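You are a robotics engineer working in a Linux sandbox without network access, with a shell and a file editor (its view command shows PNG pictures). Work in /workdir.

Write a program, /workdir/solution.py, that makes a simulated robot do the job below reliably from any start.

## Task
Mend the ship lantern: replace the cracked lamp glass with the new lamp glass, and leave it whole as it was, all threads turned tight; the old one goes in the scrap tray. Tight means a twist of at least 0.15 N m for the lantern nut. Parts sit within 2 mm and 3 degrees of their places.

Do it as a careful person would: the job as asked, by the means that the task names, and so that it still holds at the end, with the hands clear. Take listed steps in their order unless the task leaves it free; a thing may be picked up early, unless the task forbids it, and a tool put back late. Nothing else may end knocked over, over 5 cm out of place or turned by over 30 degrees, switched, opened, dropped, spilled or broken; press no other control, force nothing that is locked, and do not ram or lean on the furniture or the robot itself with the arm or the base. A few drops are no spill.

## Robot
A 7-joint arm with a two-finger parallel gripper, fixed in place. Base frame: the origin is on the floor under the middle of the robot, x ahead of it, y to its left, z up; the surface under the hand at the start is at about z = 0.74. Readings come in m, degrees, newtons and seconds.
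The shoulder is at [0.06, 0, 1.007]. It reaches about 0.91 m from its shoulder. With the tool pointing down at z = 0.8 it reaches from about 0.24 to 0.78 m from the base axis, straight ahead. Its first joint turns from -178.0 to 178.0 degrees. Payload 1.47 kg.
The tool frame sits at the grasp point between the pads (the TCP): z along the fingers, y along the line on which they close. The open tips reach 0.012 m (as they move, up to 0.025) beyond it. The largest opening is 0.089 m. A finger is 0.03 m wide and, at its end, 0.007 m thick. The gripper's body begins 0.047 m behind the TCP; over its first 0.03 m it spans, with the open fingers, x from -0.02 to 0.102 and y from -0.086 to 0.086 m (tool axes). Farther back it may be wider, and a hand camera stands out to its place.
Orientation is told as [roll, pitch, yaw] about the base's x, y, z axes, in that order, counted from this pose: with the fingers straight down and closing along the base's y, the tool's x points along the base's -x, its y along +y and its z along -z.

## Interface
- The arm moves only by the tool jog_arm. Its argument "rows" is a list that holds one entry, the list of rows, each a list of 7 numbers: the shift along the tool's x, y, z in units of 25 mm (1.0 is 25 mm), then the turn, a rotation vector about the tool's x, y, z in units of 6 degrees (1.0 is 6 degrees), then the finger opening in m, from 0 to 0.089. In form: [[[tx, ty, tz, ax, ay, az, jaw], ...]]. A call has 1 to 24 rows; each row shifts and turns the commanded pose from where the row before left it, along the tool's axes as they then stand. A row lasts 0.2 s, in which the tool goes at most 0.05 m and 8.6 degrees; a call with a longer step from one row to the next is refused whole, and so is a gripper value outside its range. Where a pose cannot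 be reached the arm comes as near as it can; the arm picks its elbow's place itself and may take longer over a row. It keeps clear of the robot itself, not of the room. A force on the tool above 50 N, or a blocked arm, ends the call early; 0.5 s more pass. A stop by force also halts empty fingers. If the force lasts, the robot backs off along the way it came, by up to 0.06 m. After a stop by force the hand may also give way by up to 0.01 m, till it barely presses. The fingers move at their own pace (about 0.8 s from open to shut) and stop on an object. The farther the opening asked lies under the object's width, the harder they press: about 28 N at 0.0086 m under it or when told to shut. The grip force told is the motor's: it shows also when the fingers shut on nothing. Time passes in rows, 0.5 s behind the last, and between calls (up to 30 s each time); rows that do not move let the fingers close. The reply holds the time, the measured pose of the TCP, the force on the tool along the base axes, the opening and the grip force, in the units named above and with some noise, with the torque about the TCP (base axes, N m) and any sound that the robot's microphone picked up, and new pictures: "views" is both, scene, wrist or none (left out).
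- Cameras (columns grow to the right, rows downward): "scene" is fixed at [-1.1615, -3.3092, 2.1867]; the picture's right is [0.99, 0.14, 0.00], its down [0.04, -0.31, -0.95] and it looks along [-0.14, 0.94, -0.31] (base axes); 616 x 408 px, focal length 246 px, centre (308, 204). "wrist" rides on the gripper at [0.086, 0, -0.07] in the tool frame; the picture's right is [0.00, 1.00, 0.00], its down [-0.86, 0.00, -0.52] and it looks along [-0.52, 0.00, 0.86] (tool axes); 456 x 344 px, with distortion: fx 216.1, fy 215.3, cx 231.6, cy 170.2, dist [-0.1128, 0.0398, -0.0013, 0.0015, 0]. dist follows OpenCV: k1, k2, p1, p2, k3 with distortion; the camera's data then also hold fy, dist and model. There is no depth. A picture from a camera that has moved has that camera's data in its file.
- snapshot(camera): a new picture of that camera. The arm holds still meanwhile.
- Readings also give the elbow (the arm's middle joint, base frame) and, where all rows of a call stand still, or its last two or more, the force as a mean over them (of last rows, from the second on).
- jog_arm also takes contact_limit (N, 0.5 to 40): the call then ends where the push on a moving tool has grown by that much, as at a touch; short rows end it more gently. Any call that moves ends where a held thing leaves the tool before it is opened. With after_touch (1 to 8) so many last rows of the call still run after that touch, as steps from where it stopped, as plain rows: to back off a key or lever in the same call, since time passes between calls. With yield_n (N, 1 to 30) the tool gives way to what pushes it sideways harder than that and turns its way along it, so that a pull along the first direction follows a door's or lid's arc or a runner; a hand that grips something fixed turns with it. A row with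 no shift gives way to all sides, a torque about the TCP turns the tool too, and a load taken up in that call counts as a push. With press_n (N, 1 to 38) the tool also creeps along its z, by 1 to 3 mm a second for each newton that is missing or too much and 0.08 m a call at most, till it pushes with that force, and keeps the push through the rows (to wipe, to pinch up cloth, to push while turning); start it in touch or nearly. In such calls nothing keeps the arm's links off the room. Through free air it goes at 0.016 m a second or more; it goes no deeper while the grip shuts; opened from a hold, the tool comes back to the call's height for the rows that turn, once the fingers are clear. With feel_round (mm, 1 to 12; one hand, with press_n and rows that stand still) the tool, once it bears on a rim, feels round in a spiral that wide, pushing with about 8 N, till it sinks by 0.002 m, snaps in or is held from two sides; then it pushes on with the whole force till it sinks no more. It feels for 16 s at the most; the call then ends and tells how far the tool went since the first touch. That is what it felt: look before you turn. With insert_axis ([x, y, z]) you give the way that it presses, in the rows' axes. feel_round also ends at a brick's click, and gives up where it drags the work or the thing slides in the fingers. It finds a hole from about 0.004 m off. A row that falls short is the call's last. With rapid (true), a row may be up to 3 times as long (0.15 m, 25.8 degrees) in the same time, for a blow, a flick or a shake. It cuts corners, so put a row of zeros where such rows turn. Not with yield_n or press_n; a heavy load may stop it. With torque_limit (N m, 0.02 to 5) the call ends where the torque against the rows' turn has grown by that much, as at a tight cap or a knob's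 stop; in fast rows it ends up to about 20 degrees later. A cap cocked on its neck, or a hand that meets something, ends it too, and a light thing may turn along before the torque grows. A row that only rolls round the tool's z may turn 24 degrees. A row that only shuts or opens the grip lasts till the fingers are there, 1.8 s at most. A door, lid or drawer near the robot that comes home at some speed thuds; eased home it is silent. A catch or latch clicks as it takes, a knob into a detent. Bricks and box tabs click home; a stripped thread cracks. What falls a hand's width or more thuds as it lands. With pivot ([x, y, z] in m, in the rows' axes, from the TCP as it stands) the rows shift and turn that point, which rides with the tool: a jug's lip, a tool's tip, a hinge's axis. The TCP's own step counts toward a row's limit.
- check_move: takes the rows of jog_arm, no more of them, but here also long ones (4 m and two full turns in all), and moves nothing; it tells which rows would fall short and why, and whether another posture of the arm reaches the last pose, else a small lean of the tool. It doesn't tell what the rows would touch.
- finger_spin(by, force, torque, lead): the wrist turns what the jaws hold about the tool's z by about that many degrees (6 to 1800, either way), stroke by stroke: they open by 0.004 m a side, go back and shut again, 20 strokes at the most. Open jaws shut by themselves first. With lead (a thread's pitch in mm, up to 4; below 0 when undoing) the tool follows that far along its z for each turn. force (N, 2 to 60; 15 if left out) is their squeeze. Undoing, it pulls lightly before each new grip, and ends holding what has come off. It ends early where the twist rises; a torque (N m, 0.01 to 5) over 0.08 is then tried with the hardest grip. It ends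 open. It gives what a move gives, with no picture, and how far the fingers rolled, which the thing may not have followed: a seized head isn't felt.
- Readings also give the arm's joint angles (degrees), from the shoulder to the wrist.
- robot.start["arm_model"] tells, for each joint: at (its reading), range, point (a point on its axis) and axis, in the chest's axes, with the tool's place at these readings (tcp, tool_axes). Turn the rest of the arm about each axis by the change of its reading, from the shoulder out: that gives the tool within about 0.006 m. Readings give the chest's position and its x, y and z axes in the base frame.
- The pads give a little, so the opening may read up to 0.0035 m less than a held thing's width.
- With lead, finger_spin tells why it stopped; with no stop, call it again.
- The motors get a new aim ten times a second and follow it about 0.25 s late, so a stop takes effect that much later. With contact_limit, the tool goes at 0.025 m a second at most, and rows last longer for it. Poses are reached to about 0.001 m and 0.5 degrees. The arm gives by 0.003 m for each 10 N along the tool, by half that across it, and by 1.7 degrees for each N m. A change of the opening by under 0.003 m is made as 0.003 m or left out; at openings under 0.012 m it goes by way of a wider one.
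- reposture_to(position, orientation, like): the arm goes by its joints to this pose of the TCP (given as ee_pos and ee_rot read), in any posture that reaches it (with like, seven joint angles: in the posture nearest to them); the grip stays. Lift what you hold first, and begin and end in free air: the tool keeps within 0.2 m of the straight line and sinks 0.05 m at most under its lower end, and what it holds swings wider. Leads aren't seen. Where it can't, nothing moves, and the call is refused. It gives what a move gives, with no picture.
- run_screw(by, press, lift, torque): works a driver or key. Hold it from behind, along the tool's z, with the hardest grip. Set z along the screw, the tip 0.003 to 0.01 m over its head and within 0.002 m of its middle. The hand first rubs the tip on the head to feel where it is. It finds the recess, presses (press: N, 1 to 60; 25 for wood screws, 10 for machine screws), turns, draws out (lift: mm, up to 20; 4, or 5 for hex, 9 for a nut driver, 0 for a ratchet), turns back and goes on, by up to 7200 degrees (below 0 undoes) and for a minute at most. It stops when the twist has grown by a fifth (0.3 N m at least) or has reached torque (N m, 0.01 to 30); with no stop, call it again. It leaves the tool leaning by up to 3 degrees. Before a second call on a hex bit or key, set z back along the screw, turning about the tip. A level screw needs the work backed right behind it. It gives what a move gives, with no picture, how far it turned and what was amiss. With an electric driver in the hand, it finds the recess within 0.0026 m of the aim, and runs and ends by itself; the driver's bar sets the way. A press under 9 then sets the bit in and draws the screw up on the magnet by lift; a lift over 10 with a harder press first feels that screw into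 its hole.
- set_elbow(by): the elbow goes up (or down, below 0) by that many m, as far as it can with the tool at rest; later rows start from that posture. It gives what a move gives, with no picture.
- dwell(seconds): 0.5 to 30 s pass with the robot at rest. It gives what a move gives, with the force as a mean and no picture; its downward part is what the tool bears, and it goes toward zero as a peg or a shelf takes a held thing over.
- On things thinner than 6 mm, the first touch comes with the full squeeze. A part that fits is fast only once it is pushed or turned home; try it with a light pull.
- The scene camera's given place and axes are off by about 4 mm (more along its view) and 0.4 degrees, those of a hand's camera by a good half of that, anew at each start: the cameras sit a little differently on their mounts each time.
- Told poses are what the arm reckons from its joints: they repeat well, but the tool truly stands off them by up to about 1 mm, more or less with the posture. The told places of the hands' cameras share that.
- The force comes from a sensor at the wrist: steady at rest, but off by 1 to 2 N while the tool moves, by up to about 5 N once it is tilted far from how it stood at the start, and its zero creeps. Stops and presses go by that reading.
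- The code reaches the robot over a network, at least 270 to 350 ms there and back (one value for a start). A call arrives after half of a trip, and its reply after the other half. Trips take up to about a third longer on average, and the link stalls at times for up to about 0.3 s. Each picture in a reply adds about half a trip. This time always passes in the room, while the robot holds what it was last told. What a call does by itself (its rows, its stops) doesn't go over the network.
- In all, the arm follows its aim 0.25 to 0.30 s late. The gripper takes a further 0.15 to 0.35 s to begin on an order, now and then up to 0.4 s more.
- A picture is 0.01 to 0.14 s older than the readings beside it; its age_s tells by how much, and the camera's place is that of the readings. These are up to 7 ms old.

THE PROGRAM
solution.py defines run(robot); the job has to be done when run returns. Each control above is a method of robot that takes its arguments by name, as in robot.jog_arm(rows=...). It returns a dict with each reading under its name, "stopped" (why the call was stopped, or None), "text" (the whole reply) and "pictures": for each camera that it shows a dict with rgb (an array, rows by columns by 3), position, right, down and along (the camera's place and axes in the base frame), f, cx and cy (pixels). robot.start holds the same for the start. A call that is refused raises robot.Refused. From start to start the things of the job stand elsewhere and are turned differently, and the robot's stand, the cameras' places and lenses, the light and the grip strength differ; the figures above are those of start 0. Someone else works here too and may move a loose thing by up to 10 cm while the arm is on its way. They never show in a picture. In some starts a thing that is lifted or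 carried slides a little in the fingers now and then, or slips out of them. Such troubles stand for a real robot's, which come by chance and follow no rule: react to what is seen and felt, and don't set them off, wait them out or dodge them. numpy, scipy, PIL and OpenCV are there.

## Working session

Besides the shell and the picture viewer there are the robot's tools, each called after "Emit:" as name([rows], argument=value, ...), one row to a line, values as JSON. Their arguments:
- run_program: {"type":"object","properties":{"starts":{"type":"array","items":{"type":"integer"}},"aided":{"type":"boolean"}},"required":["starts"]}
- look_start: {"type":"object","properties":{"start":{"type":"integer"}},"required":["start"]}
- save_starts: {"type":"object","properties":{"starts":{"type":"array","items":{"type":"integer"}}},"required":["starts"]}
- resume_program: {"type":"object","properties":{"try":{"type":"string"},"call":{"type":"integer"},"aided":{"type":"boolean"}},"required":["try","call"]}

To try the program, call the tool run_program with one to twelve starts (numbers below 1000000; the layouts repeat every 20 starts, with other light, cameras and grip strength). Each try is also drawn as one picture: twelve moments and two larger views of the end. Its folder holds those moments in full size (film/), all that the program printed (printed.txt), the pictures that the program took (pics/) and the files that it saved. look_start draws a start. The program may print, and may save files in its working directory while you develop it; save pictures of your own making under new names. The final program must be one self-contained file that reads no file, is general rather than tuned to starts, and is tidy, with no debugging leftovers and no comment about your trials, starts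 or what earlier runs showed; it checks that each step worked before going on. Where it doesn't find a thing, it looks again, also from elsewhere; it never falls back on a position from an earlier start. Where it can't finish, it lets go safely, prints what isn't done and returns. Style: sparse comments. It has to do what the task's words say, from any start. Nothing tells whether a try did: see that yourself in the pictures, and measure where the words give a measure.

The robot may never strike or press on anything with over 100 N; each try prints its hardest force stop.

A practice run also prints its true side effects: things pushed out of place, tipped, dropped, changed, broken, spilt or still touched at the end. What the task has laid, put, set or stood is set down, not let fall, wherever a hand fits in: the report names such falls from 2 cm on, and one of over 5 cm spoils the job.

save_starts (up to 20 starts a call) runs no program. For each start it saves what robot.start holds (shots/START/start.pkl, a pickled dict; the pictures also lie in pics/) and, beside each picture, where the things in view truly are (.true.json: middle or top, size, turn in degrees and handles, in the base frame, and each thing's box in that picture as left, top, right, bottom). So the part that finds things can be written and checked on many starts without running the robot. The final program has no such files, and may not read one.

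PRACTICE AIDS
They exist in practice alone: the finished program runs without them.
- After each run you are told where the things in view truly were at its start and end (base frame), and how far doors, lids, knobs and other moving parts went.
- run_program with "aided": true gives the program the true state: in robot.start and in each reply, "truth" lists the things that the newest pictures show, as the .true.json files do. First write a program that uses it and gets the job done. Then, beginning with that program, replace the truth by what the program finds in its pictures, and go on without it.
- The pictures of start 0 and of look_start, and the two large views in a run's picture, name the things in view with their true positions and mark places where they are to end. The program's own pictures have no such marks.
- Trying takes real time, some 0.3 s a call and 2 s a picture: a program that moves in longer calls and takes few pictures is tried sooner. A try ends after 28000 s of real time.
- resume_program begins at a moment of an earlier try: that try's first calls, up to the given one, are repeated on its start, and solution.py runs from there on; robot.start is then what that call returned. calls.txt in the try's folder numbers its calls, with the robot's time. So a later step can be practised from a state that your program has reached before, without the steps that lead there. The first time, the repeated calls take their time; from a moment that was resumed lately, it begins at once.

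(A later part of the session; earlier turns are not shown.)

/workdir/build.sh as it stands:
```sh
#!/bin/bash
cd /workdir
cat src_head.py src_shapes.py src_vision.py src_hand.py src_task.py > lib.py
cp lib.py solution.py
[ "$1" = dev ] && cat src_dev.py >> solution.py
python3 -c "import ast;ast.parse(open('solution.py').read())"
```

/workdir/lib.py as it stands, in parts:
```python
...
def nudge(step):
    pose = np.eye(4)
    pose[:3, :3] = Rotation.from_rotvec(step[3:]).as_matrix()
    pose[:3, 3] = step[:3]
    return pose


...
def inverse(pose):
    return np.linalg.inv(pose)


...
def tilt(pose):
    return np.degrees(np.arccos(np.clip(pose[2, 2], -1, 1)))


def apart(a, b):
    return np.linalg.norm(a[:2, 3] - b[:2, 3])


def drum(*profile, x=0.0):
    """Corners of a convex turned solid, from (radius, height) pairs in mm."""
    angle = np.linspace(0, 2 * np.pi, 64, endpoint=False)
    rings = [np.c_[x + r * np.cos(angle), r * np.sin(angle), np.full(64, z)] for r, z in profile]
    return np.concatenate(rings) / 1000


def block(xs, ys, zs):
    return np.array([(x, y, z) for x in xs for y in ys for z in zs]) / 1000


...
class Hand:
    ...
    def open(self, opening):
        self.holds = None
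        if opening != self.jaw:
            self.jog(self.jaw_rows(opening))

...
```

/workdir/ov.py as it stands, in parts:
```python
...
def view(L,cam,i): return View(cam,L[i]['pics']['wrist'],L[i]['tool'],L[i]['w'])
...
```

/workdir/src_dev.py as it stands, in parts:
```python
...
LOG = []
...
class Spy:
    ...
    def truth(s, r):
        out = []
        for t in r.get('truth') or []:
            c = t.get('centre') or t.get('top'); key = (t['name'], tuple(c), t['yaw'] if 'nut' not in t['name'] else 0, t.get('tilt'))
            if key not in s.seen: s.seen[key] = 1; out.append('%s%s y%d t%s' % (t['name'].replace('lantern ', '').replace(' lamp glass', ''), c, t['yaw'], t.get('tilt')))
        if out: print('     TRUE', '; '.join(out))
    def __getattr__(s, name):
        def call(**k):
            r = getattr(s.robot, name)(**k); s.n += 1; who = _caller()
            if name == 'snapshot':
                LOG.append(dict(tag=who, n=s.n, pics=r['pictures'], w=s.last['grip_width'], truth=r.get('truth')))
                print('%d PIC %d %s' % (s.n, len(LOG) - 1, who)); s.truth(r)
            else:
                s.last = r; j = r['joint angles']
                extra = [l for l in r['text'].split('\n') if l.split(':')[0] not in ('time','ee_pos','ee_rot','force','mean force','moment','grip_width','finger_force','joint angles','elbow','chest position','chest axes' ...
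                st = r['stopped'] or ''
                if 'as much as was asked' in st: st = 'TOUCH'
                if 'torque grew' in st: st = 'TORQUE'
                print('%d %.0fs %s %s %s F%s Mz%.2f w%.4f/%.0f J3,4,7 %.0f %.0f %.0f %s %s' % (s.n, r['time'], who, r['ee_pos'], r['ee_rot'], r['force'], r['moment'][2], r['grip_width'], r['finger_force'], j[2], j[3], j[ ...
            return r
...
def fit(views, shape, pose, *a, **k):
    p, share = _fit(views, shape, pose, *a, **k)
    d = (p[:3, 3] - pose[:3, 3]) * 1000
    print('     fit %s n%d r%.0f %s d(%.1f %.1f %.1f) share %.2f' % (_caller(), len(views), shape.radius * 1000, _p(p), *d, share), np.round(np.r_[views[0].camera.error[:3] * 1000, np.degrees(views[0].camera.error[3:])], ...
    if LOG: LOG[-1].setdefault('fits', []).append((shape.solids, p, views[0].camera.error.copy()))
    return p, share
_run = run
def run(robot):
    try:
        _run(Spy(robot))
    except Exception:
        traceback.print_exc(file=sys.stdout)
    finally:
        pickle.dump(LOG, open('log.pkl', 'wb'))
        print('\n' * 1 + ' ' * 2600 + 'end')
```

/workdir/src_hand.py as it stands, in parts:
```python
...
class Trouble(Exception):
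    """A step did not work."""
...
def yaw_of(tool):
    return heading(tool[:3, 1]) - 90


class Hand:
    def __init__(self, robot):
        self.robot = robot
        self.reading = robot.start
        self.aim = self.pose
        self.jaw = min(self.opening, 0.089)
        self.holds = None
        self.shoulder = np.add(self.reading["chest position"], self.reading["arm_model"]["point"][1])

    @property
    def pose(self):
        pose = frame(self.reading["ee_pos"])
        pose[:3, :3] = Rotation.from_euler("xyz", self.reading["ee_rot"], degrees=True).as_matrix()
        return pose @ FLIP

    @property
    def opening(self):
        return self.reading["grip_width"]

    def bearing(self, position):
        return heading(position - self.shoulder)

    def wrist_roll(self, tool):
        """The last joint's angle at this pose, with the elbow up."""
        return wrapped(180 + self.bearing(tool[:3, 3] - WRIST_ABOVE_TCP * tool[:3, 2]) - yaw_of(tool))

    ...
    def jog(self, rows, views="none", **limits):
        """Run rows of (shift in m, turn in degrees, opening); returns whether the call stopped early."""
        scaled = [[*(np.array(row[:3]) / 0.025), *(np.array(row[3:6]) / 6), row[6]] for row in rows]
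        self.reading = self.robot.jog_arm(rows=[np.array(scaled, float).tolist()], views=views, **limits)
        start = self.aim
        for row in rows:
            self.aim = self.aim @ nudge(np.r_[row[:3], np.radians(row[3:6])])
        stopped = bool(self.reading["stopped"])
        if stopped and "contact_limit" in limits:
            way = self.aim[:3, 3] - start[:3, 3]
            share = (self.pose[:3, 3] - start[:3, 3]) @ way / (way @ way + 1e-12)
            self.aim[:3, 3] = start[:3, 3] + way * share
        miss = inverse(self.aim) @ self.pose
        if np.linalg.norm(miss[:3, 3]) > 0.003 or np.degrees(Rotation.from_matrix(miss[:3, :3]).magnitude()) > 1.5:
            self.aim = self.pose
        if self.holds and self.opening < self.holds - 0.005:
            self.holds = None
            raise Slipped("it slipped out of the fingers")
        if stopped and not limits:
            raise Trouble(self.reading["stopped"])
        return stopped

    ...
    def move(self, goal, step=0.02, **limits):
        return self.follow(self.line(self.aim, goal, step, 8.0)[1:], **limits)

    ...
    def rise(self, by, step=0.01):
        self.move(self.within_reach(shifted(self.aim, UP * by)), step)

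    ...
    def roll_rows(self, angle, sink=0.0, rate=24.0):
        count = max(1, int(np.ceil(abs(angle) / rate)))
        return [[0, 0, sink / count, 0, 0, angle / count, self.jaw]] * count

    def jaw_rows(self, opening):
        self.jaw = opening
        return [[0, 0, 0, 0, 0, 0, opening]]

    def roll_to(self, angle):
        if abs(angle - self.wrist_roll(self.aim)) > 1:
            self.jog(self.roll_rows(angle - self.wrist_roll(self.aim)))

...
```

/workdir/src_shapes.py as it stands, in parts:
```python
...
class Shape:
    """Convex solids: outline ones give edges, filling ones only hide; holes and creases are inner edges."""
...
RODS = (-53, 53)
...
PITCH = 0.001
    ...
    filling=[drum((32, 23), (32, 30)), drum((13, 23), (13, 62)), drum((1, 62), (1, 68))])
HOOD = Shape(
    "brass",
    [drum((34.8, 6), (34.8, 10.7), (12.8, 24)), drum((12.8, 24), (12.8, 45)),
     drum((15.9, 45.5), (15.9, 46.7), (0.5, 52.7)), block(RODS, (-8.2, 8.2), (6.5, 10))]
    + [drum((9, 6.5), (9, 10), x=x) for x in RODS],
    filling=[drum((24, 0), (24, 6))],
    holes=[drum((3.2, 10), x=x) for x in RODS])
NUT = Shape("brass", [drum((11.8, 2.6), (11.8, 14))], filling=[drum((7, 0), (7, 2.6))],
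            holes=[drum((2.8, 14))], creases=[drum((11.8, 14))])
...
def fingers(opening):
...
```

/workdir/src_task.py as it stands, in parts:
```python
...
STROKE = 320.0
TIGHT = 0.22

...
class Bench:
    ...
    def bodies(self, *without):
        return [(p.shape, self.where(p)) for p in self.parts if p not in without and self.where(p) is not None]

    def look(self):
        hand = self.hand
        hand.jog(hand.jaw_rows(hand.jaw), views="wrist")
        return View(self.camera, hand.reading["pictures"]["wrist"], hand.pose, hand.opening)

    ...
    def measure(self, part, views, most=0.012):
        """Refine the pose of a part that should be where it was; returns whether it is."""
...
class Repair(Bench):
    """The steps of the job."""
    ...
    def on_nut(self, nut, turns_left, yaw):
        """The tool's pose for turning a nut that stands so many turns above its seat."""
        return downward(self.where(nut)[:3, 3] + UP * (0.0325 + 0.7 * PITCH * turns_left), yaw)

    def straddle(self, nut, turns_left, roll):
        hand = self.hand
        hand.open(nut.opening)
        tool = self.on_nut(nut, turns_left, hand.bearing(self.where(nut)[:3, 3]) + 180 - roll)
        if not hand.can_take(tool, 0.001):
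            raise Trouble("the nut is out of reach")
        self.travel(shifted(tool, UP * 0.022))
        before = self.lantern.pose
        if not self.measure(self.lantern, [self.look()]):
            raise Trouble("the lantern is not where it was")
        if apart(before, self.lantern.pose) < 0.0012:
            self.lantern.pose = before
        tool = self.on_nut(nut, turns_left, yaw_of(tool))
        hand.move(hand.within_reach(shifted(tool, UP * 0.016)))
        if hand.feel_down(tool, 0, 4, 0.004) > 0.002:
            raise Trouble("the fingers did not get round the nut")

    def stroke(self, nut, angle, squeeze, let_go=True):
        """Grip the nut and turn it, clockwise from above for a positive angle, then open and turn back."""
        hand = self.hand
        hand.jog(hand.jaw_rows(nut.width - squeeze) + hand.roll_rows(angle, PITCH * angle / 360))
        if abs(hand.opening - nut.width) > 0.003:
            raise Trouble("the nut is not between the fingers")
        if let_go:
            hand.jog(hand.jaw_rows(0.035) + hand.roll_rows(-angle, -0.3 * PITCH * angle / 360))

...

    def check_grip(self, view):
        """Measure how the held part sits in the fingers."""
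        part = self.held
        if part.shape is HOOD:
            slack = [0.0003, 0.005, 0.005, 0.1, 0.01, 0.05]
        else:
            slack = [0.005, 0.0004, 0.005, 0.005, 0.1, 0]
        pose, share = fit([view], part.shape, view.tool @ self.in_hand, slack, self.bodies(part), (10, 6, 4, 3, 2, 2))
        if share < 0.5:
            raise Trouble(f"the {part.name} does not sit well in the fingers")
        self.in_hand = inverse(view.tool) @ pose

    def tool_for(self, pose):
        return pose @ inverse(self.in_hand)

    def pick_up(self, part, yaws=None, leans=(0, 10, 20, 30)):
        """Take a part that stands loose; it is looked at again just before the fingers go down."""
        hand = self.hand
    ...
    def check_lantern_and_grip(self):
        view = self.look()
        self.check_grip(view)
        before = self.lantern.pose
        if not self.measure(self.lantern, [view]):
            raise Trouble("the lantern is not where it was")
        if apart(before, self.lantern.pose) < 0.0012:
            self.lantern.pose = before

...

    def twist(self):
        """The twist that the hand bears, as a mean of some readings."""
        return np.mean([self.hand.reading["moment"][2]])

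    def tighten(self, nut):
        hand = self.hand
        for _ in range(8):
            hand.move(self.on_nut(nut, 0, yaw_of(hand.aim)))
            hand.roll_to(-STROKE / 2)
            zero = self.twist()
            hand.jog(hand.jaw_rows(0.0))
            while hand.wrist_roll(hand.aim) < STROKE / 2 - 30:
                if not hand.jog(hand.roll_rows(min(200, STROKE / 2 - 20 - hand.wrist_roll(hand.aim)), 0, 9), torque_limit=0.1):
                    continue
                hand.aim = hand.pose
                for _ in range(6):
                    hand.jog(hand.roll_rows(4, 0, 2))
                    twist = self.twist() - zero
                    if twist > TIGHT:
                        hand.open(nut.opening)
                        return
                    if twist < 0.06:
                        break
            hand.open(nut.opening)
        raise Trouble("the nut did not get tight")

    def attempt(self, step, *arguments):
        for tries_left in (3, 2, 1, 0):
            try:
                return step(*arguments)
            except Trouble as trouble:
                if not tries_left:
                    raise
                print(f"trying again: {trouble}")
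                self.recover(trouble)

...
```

View /workdir/my/a.png

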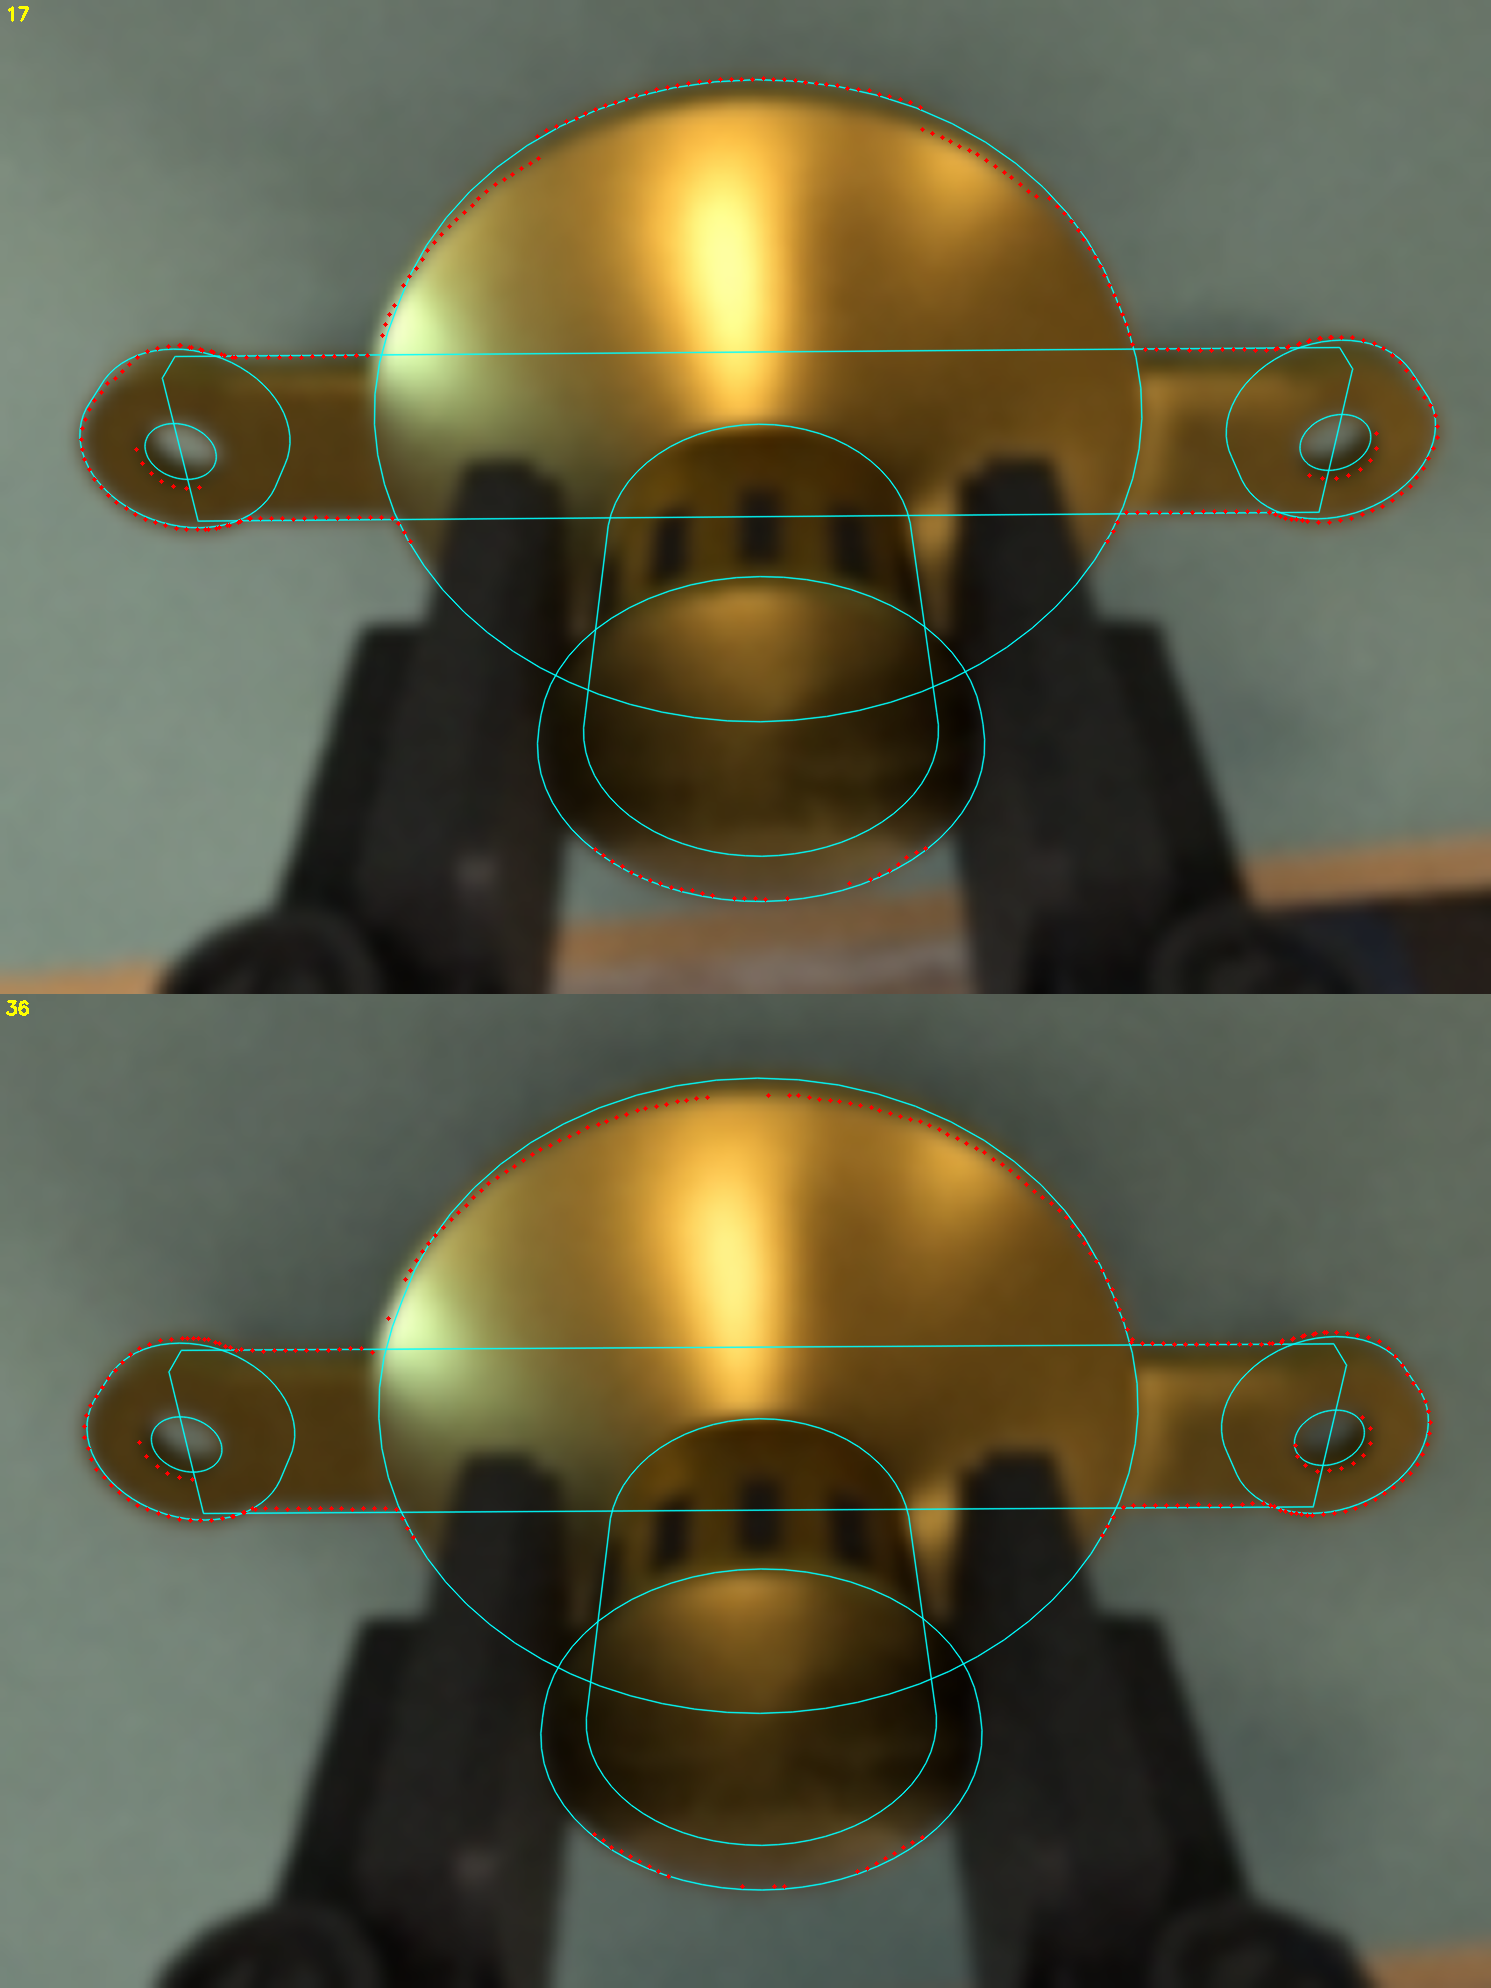

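```bash
cd /workdir
sed -n 20,32p runs/011_start0/calls.txt | cut -c1-300; grep -n "jog\|rows" base.py | head -20; grep -n "stroke" -A8 runs/007_start0/solution.py | head -60; grep -n "s " runs/007_start0/printed.txt | cut -c1-150 | head -30
```

```text
20 39.8 s jog_arm
21 40.1 s snapshot
22 41.4 s jog_arm
23 43.3 s jog_arm
24 44.6 s dwell
25 49.1 s jog_arm
26 53.4 s jog_arm
27 57.7 s jog_arm
28 62.4 s jog_arm
29 66.7 s jog_arm
30 71.0 s jog_arm
31 75.4 s jog_arm
32 79.7 s jog_arm
20:    def jog(s,rows,tag='',**k):
22:        r=s.rec(s.robot.jog_arm(rows=[[[float(x) for x in r] for r in rows]],**k),tag)
23:        for w in rows:
34:    def rows_to(s,p,R,step=0.04,turn=8.,jaw=None):
40:        rows=[];Rc=Ra
43:            rows.append([*(Rc.T@(p-p0)/n/0.025),*(np.degrees(rv)/n/6),s.jaw])
45:        return rows
47:        rows=s.rows_to(np.array(p,float),R,step,turn,jaw)
48:        for i in range(0,len(rows),24):
49:            r=s.jog(rows[i:i+24],tag,**k)
59:        return s.jog([[0,0,0,0,0,0,w]],tag)
67:    n=int(np.ceil(abs(deg)/24-1e-6)); rows=[]
68:    if pre is not None: a.jaw=pre; rows.append([0,0,0,0,0,0,a.jaw])
69:    rows+=[[0,0,dz/n/0.025,0,0,deg/n/6,a.jaw]]*n
70:    if post is not None: a.jaw=post; rows+=[[0,0,0,0,0,0,rows[-1][6]],[0,0,0,0,0,0,a.jaw]]
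71:    return a.jog(rows,tag,**k)
40:   TEXT ['mean force: [-0.47, 0.08, -0.15]', 'fingers rolled: -900.0', 'strokes: 6']
49:move t 164.4 [0.3505, -0.3735, 0.7653] [0.0, 0.1, 37.2] F [-0.3, 0.3, 0.2] M [-0.03, -0.08, 0.0] w 0.018 0.1 J4,7 127.5 79.3 STOP stopped in row 9:
96:finger_spin t 259.7 [0.37, -0.5708, 0.8871] [0.0, -0.1, -84.8] F [-0.5, 0.3, -0.7] M [-0.05, -0.07, 0.0] w 0.0248 27.5 J4,7 73.4 -151.9 STOP it has
97:   TEXT ['fingers rolled: -310.0', 'strokes: 2', 'stopped: it has come off its thread and is still held']
106:move t 271.8 [0.2716, -0.4333, 0.7721] [-0.1, -0.1, 37.2] F [-0.4, 0.0, -0.1] M [0.0, -0.06, -0.01] w 0.0248 17.3 J4,7 125.3 64.0 STOP stopped in 
122:move t 290.7 [0.4123, -0.5389, 0.8935] [0.3, -0.2, 126.4] F [-0.7, 0.5, -1.9] M [-0.06, -0.06, -0.01] w 0.0316 27.8 J4,7 74.5 -10.0 STOP stopped i
133:move t 302.9 [0.1844, -0.5007, 0.7965] [0.0, -0.1, 126.6] F [-0.1, 0.0, -2.5] M [-0.01, -0.01, -0.01] w 0.0316 27.7 J4,7 117.1 -33.0 STOP stopped 
```

```bash
cd /workdir && python3 - <<'E'
s=open('src_shapes.py').read()
a=s.index('HOOD = Shape'); b=s.index('NUT = Shape')
s=s[:a]+'''HOOD = Shape(
    "brass",
    [drum((12.8, 24), (12.8, 45)), drum((15.9, 45.5), (15.9, 46.7), (0.5, 52.7)), block(RODS, (-8.2, 8.2), (6.5, 10))]
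    + [drum((9.1, 6.5), (9.1, 10), x=x) for x in RODS],
    filling=[drum((24, 0), (24, 6)), drum((34.8, 6), (34.8, 10.7), (12.8, 24))])
'''+s[b:]
open('src_shapes.py','w').write(s)
E
./build.sh dev; python3 t_c.py | grep -v ' 14  |' | grep -v ' 75  |'
cat > solution.py <<'E'
import numpy as np
def run(robot):
    def J(rows,tag):
        r=robot.jog_arm(rows=[[[a[0]/25,a[1]/25,a[2]/25,a[3]/6,a[4]/6,a[5]/6,0.089] for a in rows]],views='none')
        print(tag,np.round((np.array(r['ee_pos'])-p0)*1000,1),r['ee_rot']); return r
    p0=np.array(robot.start['ee_pos'])
    J([[-20,0,20,0,0,0]]*8,'go'); r=J([[0]*6],'rest'); p0=np.array(r['ee_pos'])
    for s in (0,-0.27,-0.89,-0.89,-2):
        J([[0,0,s/10,0,0,-23]]*10,'stroke %.2f'%s); J([[0,0,0,0,0,23]]*10,'back')
    for k in range(6): J([[0,0.3,0,0,0,0]],'y+0.3')
    for k in range(6): J([[0,-0.7,0,0,0,0]],'y-0.7')
    J([[0,20,0,0,0,0]],'y+20'); J([[0,-20,0,0,0,0]],'y-20 (expect -2.4)')
    for k in range(4): J([[0,0,0.7,0,0,0]],'z down .7')
    for k in range(4): J([[0,0.5,8,0,0,0]],'y+.5 with z 8'); J([[0,0,-8,0,0,0]],'  up')
    for k in range(3): J([[0,0.05,1,0,0,0]]*10,'y+.5 with z 10 in 10 rows'); J([[0,0,-1,0,0,0]]*10,'  up')
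    for k in range(4): J([[0,0,0,0.2,0,0]],'roll .2')
    for k in range(4): J([[0]*6],'rest')
E
```

```text
[ 0.41303384 -0.53965817  0.74      ] 36.59498473584088 0.8829160530191458 [-1.78648319 -0.86515517 -1.06367494] [0.13237707 0.38319631 0.2490048 ]
[[ 3.0000e-05 -8.5734e-01 -5.1475e-01  8.6290e-02]
 [ 9.9998e-01 -3.1500e-03  5.3000e-03 -3.9000e-04]
 [-6.1600e-03 -5.1474e-01  8.5732e-01 -6.9870e-02]
 [ 0.0000e+00  0.0000e+00  0.0000e+00  1.0000e+00]]
17 set_down<park<remove_h 52  | [ 1.   0.3 53.6] [ 0. -0. -0.] 0.89 | [ 0.9  0.2 53.6] [-0.3 -0.8 -0.5] 0.91
36 fit_hood 52  | [ 0.5  0.2 54.6] [ 0. -0.  0.] 0.86 | [ 0.4  0.1 54.5] [-0.2 -0.9 -0.3] 0.89
37 check_lantern_and_grip 52  | [ 0.6  0.2 54.6] [ 0. -0.  0.] 0.95 | [ 0.5  0.1 54.4] [-0.2 -0.9 -0.2] 0.97
```

Emit:
run_program(starts=[0], aided=true)

```text
start 0: the program ran to its end; ended at 87 s after 52 calls; force stops 0; side effects: none; picture: runs/012_start0/film.png
truly, at the start (base frame, m): ship lantern middle [0.413, -0.539, 0.799], turned -143.0 degrees; new lamp glass middle [0.646, -0.327, 0.777], turned 20.0 degrees; lantern hood middle [0.413, -0.539, 0.86], turned -143.0 degrees; lantern nut middle [0.455, -0.508, 0.851], turned -143.0 degrees; lantern nut middle [0.37, -0.571, 0.851], turned -143.0 degrees; cracked lamp glass middle [0.413, -0.539, 0.801], turned -143.0 degrees; scrap tray top [0.238, -0.691, 0.744], turned -141.0 degrees
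truly, at the end (base frame, m): ship lantern middle [0.413, -0.539, 0.799], turned -143.0 degrees; new lamp glass middle [0.646, -0.327, 0.777], turned 20.0 degrees; lantern hood middle [0.413, -0.539, 0.86], turned -143.0 degrees; lantern nut middle [0.455, -0.508, 0.851], turned -143.0 degrees; lantern nut middle [0.37, -0.571, 0.851], turned -143.0 degrees; cracked lamp glass middle [0.413, -0.539, 0.801], turned -143.0 degrees; scrap tray top [0.238, -0.691, 0.744], turned -141.0 degrees; scrap tray middle [0.238, -0.691, 0.754], turned -141.0 degrees
go [ 160.5    0.  -159.4] [0.0, 0.0, 0.0]
rest [ 160.1    0.3 -159.7] [0.0, 0.0, 0.0]
stroke 0.00 [ 0.7 -0.6 -0.1] [0.2, 0.0, -129.8]
back [-0.1 -0.2  0.2] [0.0, -0.1, -0.1]
stroke -0.27 [ 0.5 -0.3 -0.3] [0.2, 0.0, -129.7]
back [ 0.   0.  -0.6] [0.0, -0.1, -0.5]
stroke -0.89 [ 0.2 -0.4  0.7] [0.2, -0.1, -129.9]
back [0.3 0.  0.9] [0.0, -0.2, -0.4]
stroke -0.89 [0.4 0.  1.3] [0.2, 0.0, -129.8]
back [ 0.1 -0.1  1.9] [0.0, -0.1, 0.1]
stroke -2.00 [0.1 0.  3.3] [0.2, 0.0, -129.8]
back [-0.4  0.1  3.7] [0.0, -0.2, -0.4]
y+0.3 [-0.4  0.2  3.7] [0.0, -0.1, 0.0]
y+0.3 [-0.4  0.2  3.7] [0.0, -0.1, 0.0]
y+0.3 [-0.4  0.2  3.7] [0.0, -0.1, 0.0]
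y+0.3 [-0.4  1.   3.6] [0.0, -0.1, 0.0]
y+0.3 [-0.5  0.9  3.6] [0.0, -0.1, 0.0]
y+0.3 [-0.5  0.9  3.7] [0.0, -0.1, 0.0]
y-0.7 [-0.5  0.9  3.6] [0.0, -0.1, 0.0]
y-0.7 [-0.2  0.1  3.7] [0.0, -0.1, -0.1]
y-0.7 [ 0.1 -0.9  3.5] [0.0, -0.1, 0.0]
y-0.7 [ 0.  -1.   3.5] [0.0, -0.1, 0.0]
y-0.7 [-0.1 -2.   3.8] [0.0, -0.1, -0.1]
y-0.7 [ 0.2 -3.   3.8] [0.0, -0.1, 0.0]
y+20 [-0.2 17.4  4. ] [-0.1, -0.1, -0.1]
y-20 (expect -2.4) [ 0.1 -3.   3.6] [0.0, -0.1, 0.0]
z down .7 [-0.1 -2.8  3.7] [0.0, -0.1, 0.0]
z down .7 [ 0.1 -2.6  2.7] [0.0, -0.1, 0.0]
z down .7 [ 0.  -2.7  1.6] [0.0, -0.1, 0.0]
z down .7 [-0.2 -2.6  0.6] [0.0, -0.1, 0.0]
y+.5 with z 8 [ 0.2 -2.1 -6.8] [0.0, -0.1, 0.0]
  up [-0.2 -1.6  1.4] [0.0, -0.1, 0.0]
y+.5 with z 8 [-0.1 -1.8 -7.5] [0.0, -0.1, 0.0]
  up [-0.3 -1.5  1. ] [-0.1, -0.1, 0.0]
y+.5 with z 8 [ 0.1 -0.8 -6.6] [0.0, -0.1, 0.0]
  up [-0.3 -1.2  1. ] [0.0, -0.1, -0.1]
y+.5 with z 8 [-0.4 -0.6 -6.8] [0.0, -0.1, 0.0]
  up [-0.2 -0.2  0.9] [0.0, -0.1, 0.0]
y+.5 with z 10 in 10 rows [-0.2  0.2 -9.3] [0.0, -0.1, 0.0]
  up [-0.4  0.4  0.9] [-0.1, -0.1, 0.0]
y+.5 with z 10 in 10 rows [ 0.1  1.2 -8.8] [0.0, -0.1, -0.1]
  up [-0.5  1.5  1.2] [0.0, -0.1, 0.0]
y+.5 with z 10 in 10 rows [-0.2  2.  -9.2] [0.0, -0.1, 0.0]
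  up [0.1 2.6 0.5] [0.0, -0.1, 0.0]
roll .2 [0.1 2.5 0.5] [0.0, -0.1, 0.0]
roll .2 [0.2 2.5 0.7] [-0.6, -0.2, 0.0]
roll .2 [0.1 2.6 0.5] [-0.5, -0.2, 0.0]
roll .2 [0.1 2.6 0.5] [-0.5, -0.2, 0.0]
rest [0.1 2.6 0.6] [-0.5, -0.2, 0.0]
rest [0.1 2.6 0.5] [-0.5, -0.2, 0.0]
rest [0.1 2.6 0.6] [-0.5, -0.2, 0.0]
rest [0.1 2.6 0.5] [-0.5, -0.2, 0.0]
```

```bash
cd /workdir && cat > solution.py <<'E'
import numpy as np
def run(robot):
    def J(rows,tag):
        r=robot.jog_arm(rows=[[[a[0]/25,a[1]/25,a[2]/25,a[3]/6,a[4]/6,a[5]/6,0.089] for a in rows]],views='none')
        if tag: print(tag,np.round((np.array(r['ee_pos'])-p0)*1000,1),r['ee_rot'])
        return r
    p0=np.array(robot.start['ee_pos'])
    J([[-20,0,20,0,0,0]]*8,'go'); J([[0,0,0,0,0,-15]]*3,'yaw'); r=J([[0]*6],'rest'); p0=np.array(r['ee_pos'])
    for y in (0.06,0.04,-0.14,0.16):
        for k in range(3): J([[0,y,0,0,0,0]]*24,k==2 and 'y %.2f x72'%y)
    for a in (0.04,0.06,0.014,0.14):
        for k in range(3): J([[0,0,0,0,0,a]]*24,k==2 and 'az %.3f x72'%a)
    for a in (0.04,-0.06):
        for k in range(3): J([[0,0,0,a,0,0]]*24,k==2 and 'ax %.3f x72'%a)
E
```

```text
(no output)
```

Emit:
run_program(starts=[0], aided=true)

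```text
start 0: the program ran to its end; ended at 176 s after 33 calls; force stops 0; side effects: none; picture: runs/013_start0/film.png
truly, at the start (base frame, m): ship lantern middle [0.413, -0.539, 0.799], turned -143.0 degrees; new lamp glass middle [0.646, -0.327, 0.777], turned 20.0 degrees; lantern hood middle [0.413, -0.539, 0.86], turned -143.0 degrees; lantern nut middle [0.455, -0.508, 0.851], turned -143.0 degrees; lantern nut middle [0.37, -0.571, 0.851], turned -143.0 degrees; cracked lamp glass middle [0.413, -0.539, 0.801], turned -143.0 degrees; scrap tray top [0.238, -0.691, 0.744], turned -141.0 degrees
truly, at the end (base frame, m): ship lantern middle [0.413, -0.539, 0.799], turned -143.0 degrees; new lamp glass middle [0.646, -0.327, 0.777], turned 20.0 degrees; lantern hood middle [0.413, -0.539, 0.86], turned -143.0 degrees; lantern nut middle [0.455, -0.508, 0.851], turned -143.0 degrees; lantern nut middle [0.37, -0.571, 0.851], turned -143.0 degrees; cracked lamp glass middle [0.413, -0.539, 0.801], turned -143.0 degrees; scrap tray top [0.238, -0.691, 0.744], turned -141.0 degrees; scrap tray middle [0.238, -0.691, 0.754], turned -141.0 degrees
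go [ 160.7   -0.2 -159.2] [0.0, 0.0, 0.0]
yaw [ 160.3    0.  -160.9] [0.0, 0.1, 45.2]
rest [ 1.602e+02  1.000e-01 -1.604e+02] [0.0, 0.1, 45.0]
y 0.06 x72 [-4.6  5.   0.5] [0.0, 0.1, 45.0]
y 0.04 x72 [-4.6  5.   0.5] [0.0, 0.1, 45.0]
y -0.14 x72 [ 0.  -0.4  0.4] [-0.1, 0.1, 45.0]
y 0.16 x72 [-9.6 10.3  0.4] [-0.1, 0.1, 45.0]
az 0.040 x72 [-10.6   9.9   0.6] [-0.1, 0.1, 42.0]
az 0.060 x72 [-10.6   9.9   0.6] [-0.1, 0.1, 38.0]
az 0.014 x72 [-10.5   9.9   0.6] [-0.1, 0.1, 37.0]
az 0.140 x72 [-10.5   9.7   0.6] [-0.1, 0.0, 26.9]
ax 0.040 x72 [-10.4  10.2   0.5] [-2.8, -0.1, 26.9]
ax -0.060 x72 [-10.1   9.7   0.5] [1.5, 0.0, 26.9]
```

```bash
cd /workdir
python3 - <<'E'
s=open('src_hand.py').read()
old=s[s.index('        scaled = [['):s.index('        stopped = bool')]
new='''        rows = np.array(rows, float)
        # The arm takes shifts in whole tenths of a millimetre.
        rows[:, :3] = np.diff(np.round(np.cumsum(rows[:, :3], axis=0), 4), axis=0, prepend=0)
        scaled = rows / ([0.025] * 3 + [6] * 3 + [1])
        self.reading = self.robot.jog_arm(rows=[scaled.tolist()], views=views, **limits)
        start = self.aim
        for row in rows:
            self.aim = self.aim @ nudge(np.r_[row[:3], np.radians(row[3:6])])
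'''
s=s.replace(old,new)
open('src_hand.py','w').write(s)

s=open('src_task.py').read()
old=s[s.index('    def check_grip'):s.index('    def tool_for')]
new='''    def check_grip(self, view):
        """Measure how the held part sits in the fingers."""
        part = self.held
        if part.shape is HOOD:
            slide, swing = np.array([0.001, 0.005, 0.005, 0, 0, 0.05]), np.array([0, 0, 0, 0.1, 0, 0])
        else:
            slide, swing = np.array([0.005, 0.001, 0.005, 0, 0, 0]), np.array([0, 0, 0, 0, 0.1, 0])
        before, others = view.tool @ self.in_hand, self.bodies(part)
        pose, share = fit([view], part.shape, before, slide + swing, others, (10, 6, 4, 3, 2, 2))
        if share < 0.55:
            raise Trouble(f"the {part.name} does not sit well in the fingers")
        if tilt(inverse(before) @ pose) < 2:
            pose[:3, :3] = before[:3, :3]
            pose, _ = fit([view], part.shape, pose, slide, others, (3, 2, 2))
        self.in_hand = inverse(view.tool) @ pose

'''
s=s.replace(old,new)
s=s.replace('''        before = self.lantern.pose
        if not self.measure(self.lantern, [self.look()]):
            raise Trouble("the lantern is not where it was")
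        if apart(before, self.lantern.pose) < 0.0012:
            self.lantern.pose = before
''','''        if not self.measure(self.lantern, [self.look()]):
            raise Trouble("the lantern is not where it was")
''')
s=s.replace('''        before = self.lantern.pose
        if not self.measure(self.lantern, [view]):
            raise Trouble("the lantern is not where it was")
        if apart(before, self.lantern.pose) < 0.0012:
            self.lantern.pose = before
''','''        if not self.measure(self.lantern, [view]):
            raise Trouble("the lantern is not where it was")
''')
s=s.replace("0.0325 + 0.7 * PITCH * turns_left","0.0305 + PITCH * turns_left")
s=s.replace("hand.roll_rows(-angle, -0.3 * PITCH * angle / 360)","hand.roll_rows(-angle)")
old=s[s.index('    def twist'):s.index('    def attempt')]
new='''    def tighten(self, nut):
        hand = self.hand
        for _ in range(8):
            hand.move(self.on_nut(nut, 0, yaw_of(hand.aim)))
            hand.roll_to(-STROKE / 2)
            zero = hand.twist
            hand.jog(hand.jaw_rows(0.0))
            while hand.wrist_roll(hand.aim) < STROKE / 2 - 50:
                if not hand.jog(hand.roll_rows(min(200, STROKE / 2 - 40 - hand.wrist_roll(hand.aim)), 0, 9), torque_limit=0.1):
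                    continue
                hand.aim = hand.pose
                twists = []
                for count in range(10):
                    hand.jog(hand.roll_rows(3, 0, 1.5))
                    twists.append(hand.twist - zero)
                    if twists[-1] > 0.27 or (count >= 3 and max(twists) < 0.07):
                        break
                if max(twists) > TIGHT:
                    hand.open(nut.opening)
                    return
            hand.open(nut.opening)
        raise Trouble("the nut did not get tight")

'''
s=s.replace(old,new).replace("TIGHT = 0.22","TIGHT = 0.2")
s=s.replace('''def run(robot):
    try:
        Repair(robot).run()''','''def run(robot):
    try:
        Repair(robot).run()''')
open('src_task.py','w').write(s)
s=open('src_hand.py').read()
s=s.replace('''    def bearing(self''','''    @property
    def twist(self):
        return self.reading["moment"][2]

    def bearing(self''')
open('src_hand.py','w').write(s)

s=open('src_dev.py').read()
old=s[s.index("            if name == 'snapshot':"):s.index("                extra = [")]
new='''            if k.get('views') == 'wrist':
                s.last = r
                LOG.append(dict(tag=who, n=s.n, pics=r['pictures'], w=r['grip_width'], pos=r['ee_pos'], rot=r['ee_rot'], truth=r.get('truth')))
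                print('%d PIC %d %s %s w%.4f F%s %s' % (s.n, len(LOG) - 1, who, r['ee_pos'], r['grip_width'], r['force'], r['stopped'] or '')); s.truth(r)
            else:
                s.last = r; j = r['joint angles']
'''
s=s.replace(old,new)
s=s.replace('''_run = run
''','''UNDO = True
_job = Repair.run
def _job_and_undo(self):
    _job(self)
    print('JOB DONE at', self.hand.reading['time'])
    if not UNDO: return
    for nut in self.nuts:
        hand = self.hand
        self.straddle(nut, 0, 60); z = hand.twist; hand.jog(hand.jaw_rows(0.0)); tw = []
        for _ in range(9):
            hand.jog(hand.roll_rows(-1.5)); tw.append(round(hand.twist - z, 2))
        print('UNDO', tw); hand.open(0.04); hand.rise(0.03)
Repair.run = _job_and_undo
_run = run
''')
s=s.replace("print('\\n' * 1 + ' ' * 2600 + 'end')","print('\\n' * 1 + '\\t' * 2600 + 'end')")
open('src_dev.py','w').write(s)
E
./build.sh dev
```

```text
(no output)
```

Emit:
run_program(starts=[1,2,3,4], aided=true)

```text
start 1: the program ran to its end; ended at 76 s after 60 calls; force stops 0; side effects: none; picture: runs/014_start1/film.png
truly, at the start (base frame, m): ship lantern middle [0.459, -0.513, 0.799], turned -151.0 degrees; new lamp glass middle [0.592, -0.326, 0.777], turned 22.0 degrees; lantern hood middle [0.459, -0.513, 0.86], turned -151.0 degrees; scrap tray top [0.26, -0.7, 0.744], turned -98.0 degrees
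truly, at the end (base frame, m): ship lantern middle [0.459, -0.513, 0.799], turned -151.0 degrees; new lamp glass middle [0.592, -0.326, 0.777], turned 22.0 degrees; lantern hood middle [0.459, -0.513, 0.86], turned -151.0 degrees; lantern nut middle [0.505, -0.488, 0.851], turned -151.0 degrees; cracked lamp glass middle [0.459, -0.513, 0.801], turned -151.0 degrees; scrap tray top [0.26, -0.7, 0.744], turned -98.0 degrees
																																																																																																																																																																																																																																																																																																																																																																																																																																																																																																																																																																																																																																																																																																																																																																																																																																																																																																																																																																																																																																																																																																																																																																																																																																																																																																																																																																																																																																																																																																																																																																																																																																																																																																																																																																																																																																																																																																																																																																																																																																																	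																																																																																																																																																																																																																																																																																																																																																																																																																																																																																																																																															end

start 2: the program ran to its end; ended at 674 s after 283 calls; force stops 0; side effects: none; picture: runs/014_start2/film.png
truly, at the start (base frame, m): ship lantern middle [0.412, -0.546, 0.799], turned -130.0 degrees; new lamp glass middle [0.558, -0.338, 0.777], turned 64.0 degrees; lantern hood middle [0.412, -0.546, 0.86], turned -130.0 degrees; lantern nut middle [0.446, -0.505, 0.851], turned -130.0 degrees; lantern nut middle [0.378, -0.586, 0.851], turned -130.0 degrees; cracked lamp glass middle [0.412, -0.546, 0.801], turned -130.0 degrees; scrap tray top [0.315, -0.705, 0.744], turned -151.0 degrees
truly, at the end (base frame, m): ship lantern middle [0.411, -0.545, 0.799], turned -130.0 degrees; new lamp glass middle [0.411, -0.545, 0.801], turned -32.0 degrees; lantern hood middle [0.411, -0.546, 0.86], turned -130.0 degrees; lantern nut middle [0.445, -0.505, 0.851], turned 133.0 degrees; lantern nut middle [0.377, -0.586, 0.851], turned -177.0 degrees; cracked lamp glass middle [0.312, -0.691, 0.781], turned -70.0 degrees; scrap tray top [0.315, -0.705, 0.744], turned -151.0 degrees; scrap tray middle [0.315, -0.705, 0.754], turned -151.0 degrees
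																																																																																																																																																																																																																																																																																																																																																																																																																																																																																																																																																																																																																																																																																																																																																																																																																																																																																																																																																																																																																																																																																																																																																																																																																																																																																																																																																																																																																																																																																																																																																																																																																																																																																																																																																																																																																																																																																																																																																																																																																																																																																																																																																																																																																																																																																																																																																																																																																																																																																																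																																																																																																end

start 3: the program ran to its end; ended at 298 s after 118 calls; force stops 0; side effects: scrap tray was pushed out of place; ship glass old is still touched; picture: runs/014_start3/film.png
truly, at the start (base frame, m): ship lantern middle [0.436, -0.564, 0.799], turned -113.0 degrees; new lamp glass middle [0.603, -0.371, 0.777], turned 43.0 degrees; lantern hood middle [0.436, -0.564, 0.86], turned -113.0 degrees; lantern nut middle [0.457, -0.515, 0.851], turned -113.0 degrees; lantern nut middle [0.415, -0.613, 0.851], turned -113.0 degrees; cracked lamp glass middle [0.436, -0.564, 0.801], turned -113.0 degrees; scrap tray top [0.27, -0.756, 0.744], turned -127.0 degrees
truly, at the end (base frame, m): ship lantern middle [0.436, -0.565, 0.799], turned -113.0 degrees; new lamp glass middle [0.603, -0.371, 0.777], turned 43.0 degrees; lantern hood middle [0.352, -0.236, 0.767], turned -114.0 degrees; lantern nut middle [0.361, -0.379, 0.747], turned 151.0 degrees; cracked lamp glass middle [0.196, -0.581, 0.799], turned -77.0 degrees; scrap tray top [0.246, -0.838, 0.744], turned -116.0 degrees; scrap tray middle [0.246, -0.838, 0.754], turned -116.0 degrees
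																																																																																																																																																																																																																																																																																																																																																																																																																																																																																																																																																																																																																																																																																																																																																																																																																																																																																																																																																																																																																																																																																																																																																																																																																																																																																																																																																																																																																																																																																																																																																																																																																																																																																																																																																																																																																																																																																																																																																																																																																																																																																																																																																																																																																																																																																																																																																																																																																																																																																																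																																																																																																end

start 4: the program ran to its end; ended at 716 s after 310 calls; force stops 0; side effects: none; picture: runs/014_start4/film.png
truly, at the start (base frame, m): ship lantern middle [0.475, -0.515, 0.799], turned -109.0 degrees; new lamp glass middle [0.657, -0.368, 0.777], turned 59.0 degrees; lantern hood middle [0.475, -0.515, 0.86], turned -109.0 degrees; lantern nut middle [0.493, -0.465, 0.851], turned -109.0 degrees; lantern nut middle [0.457, -0.565, 0.851], turned -109.0 degrees; cracked lamp glass middle [0.475, -0.515, 0.801], turned -109.0 degrees; scrap tray top [0.237, -0.67, 0.744], turned -156.0 degrees; scrap tray middle [0.237, -0.67, 0.754], turned -156.0 degrees
truly, at the end (base frame, m): ship lantern middle [0.476, -0.514, 0.799], turned -110.0 degrees; new lamp glass middle [0.477, -0.514, 0.801], turned -19.0 degrees; lantern hood middle [0.477, -0.515, 0.86], turned -110.0 degrees; lantern nut middle [0.495, -0.464, 0.851], turned 150.0 degrees; lantern nut middle [0.458, -0.564, 0.851], turned -163.0 degrees; cracked lamp glass middle [0.236, -0.656, 0.781], turned -75.0 degrees; scrap tray top [0.237, -0.67, 0.744], turned -156.0 degrees; scrap tray middle [0.237, -0.67, 0.754], turned -156.0 degrees
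																																																																																																																																																																																																																																																																																																																																																																																																																																																																																																																																																																																																																																																																																																																																																																																																																																																																																																																																																																																																																																																																																																																																																																																																																																																																																																																																																																																																																																																																																																																																																																																																																																																																																																																																																																																																																																																																																																																																																																																																																																																																																																																																																																																																																																																																																																																																																																																																																																																																																																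																																																																																																end
```

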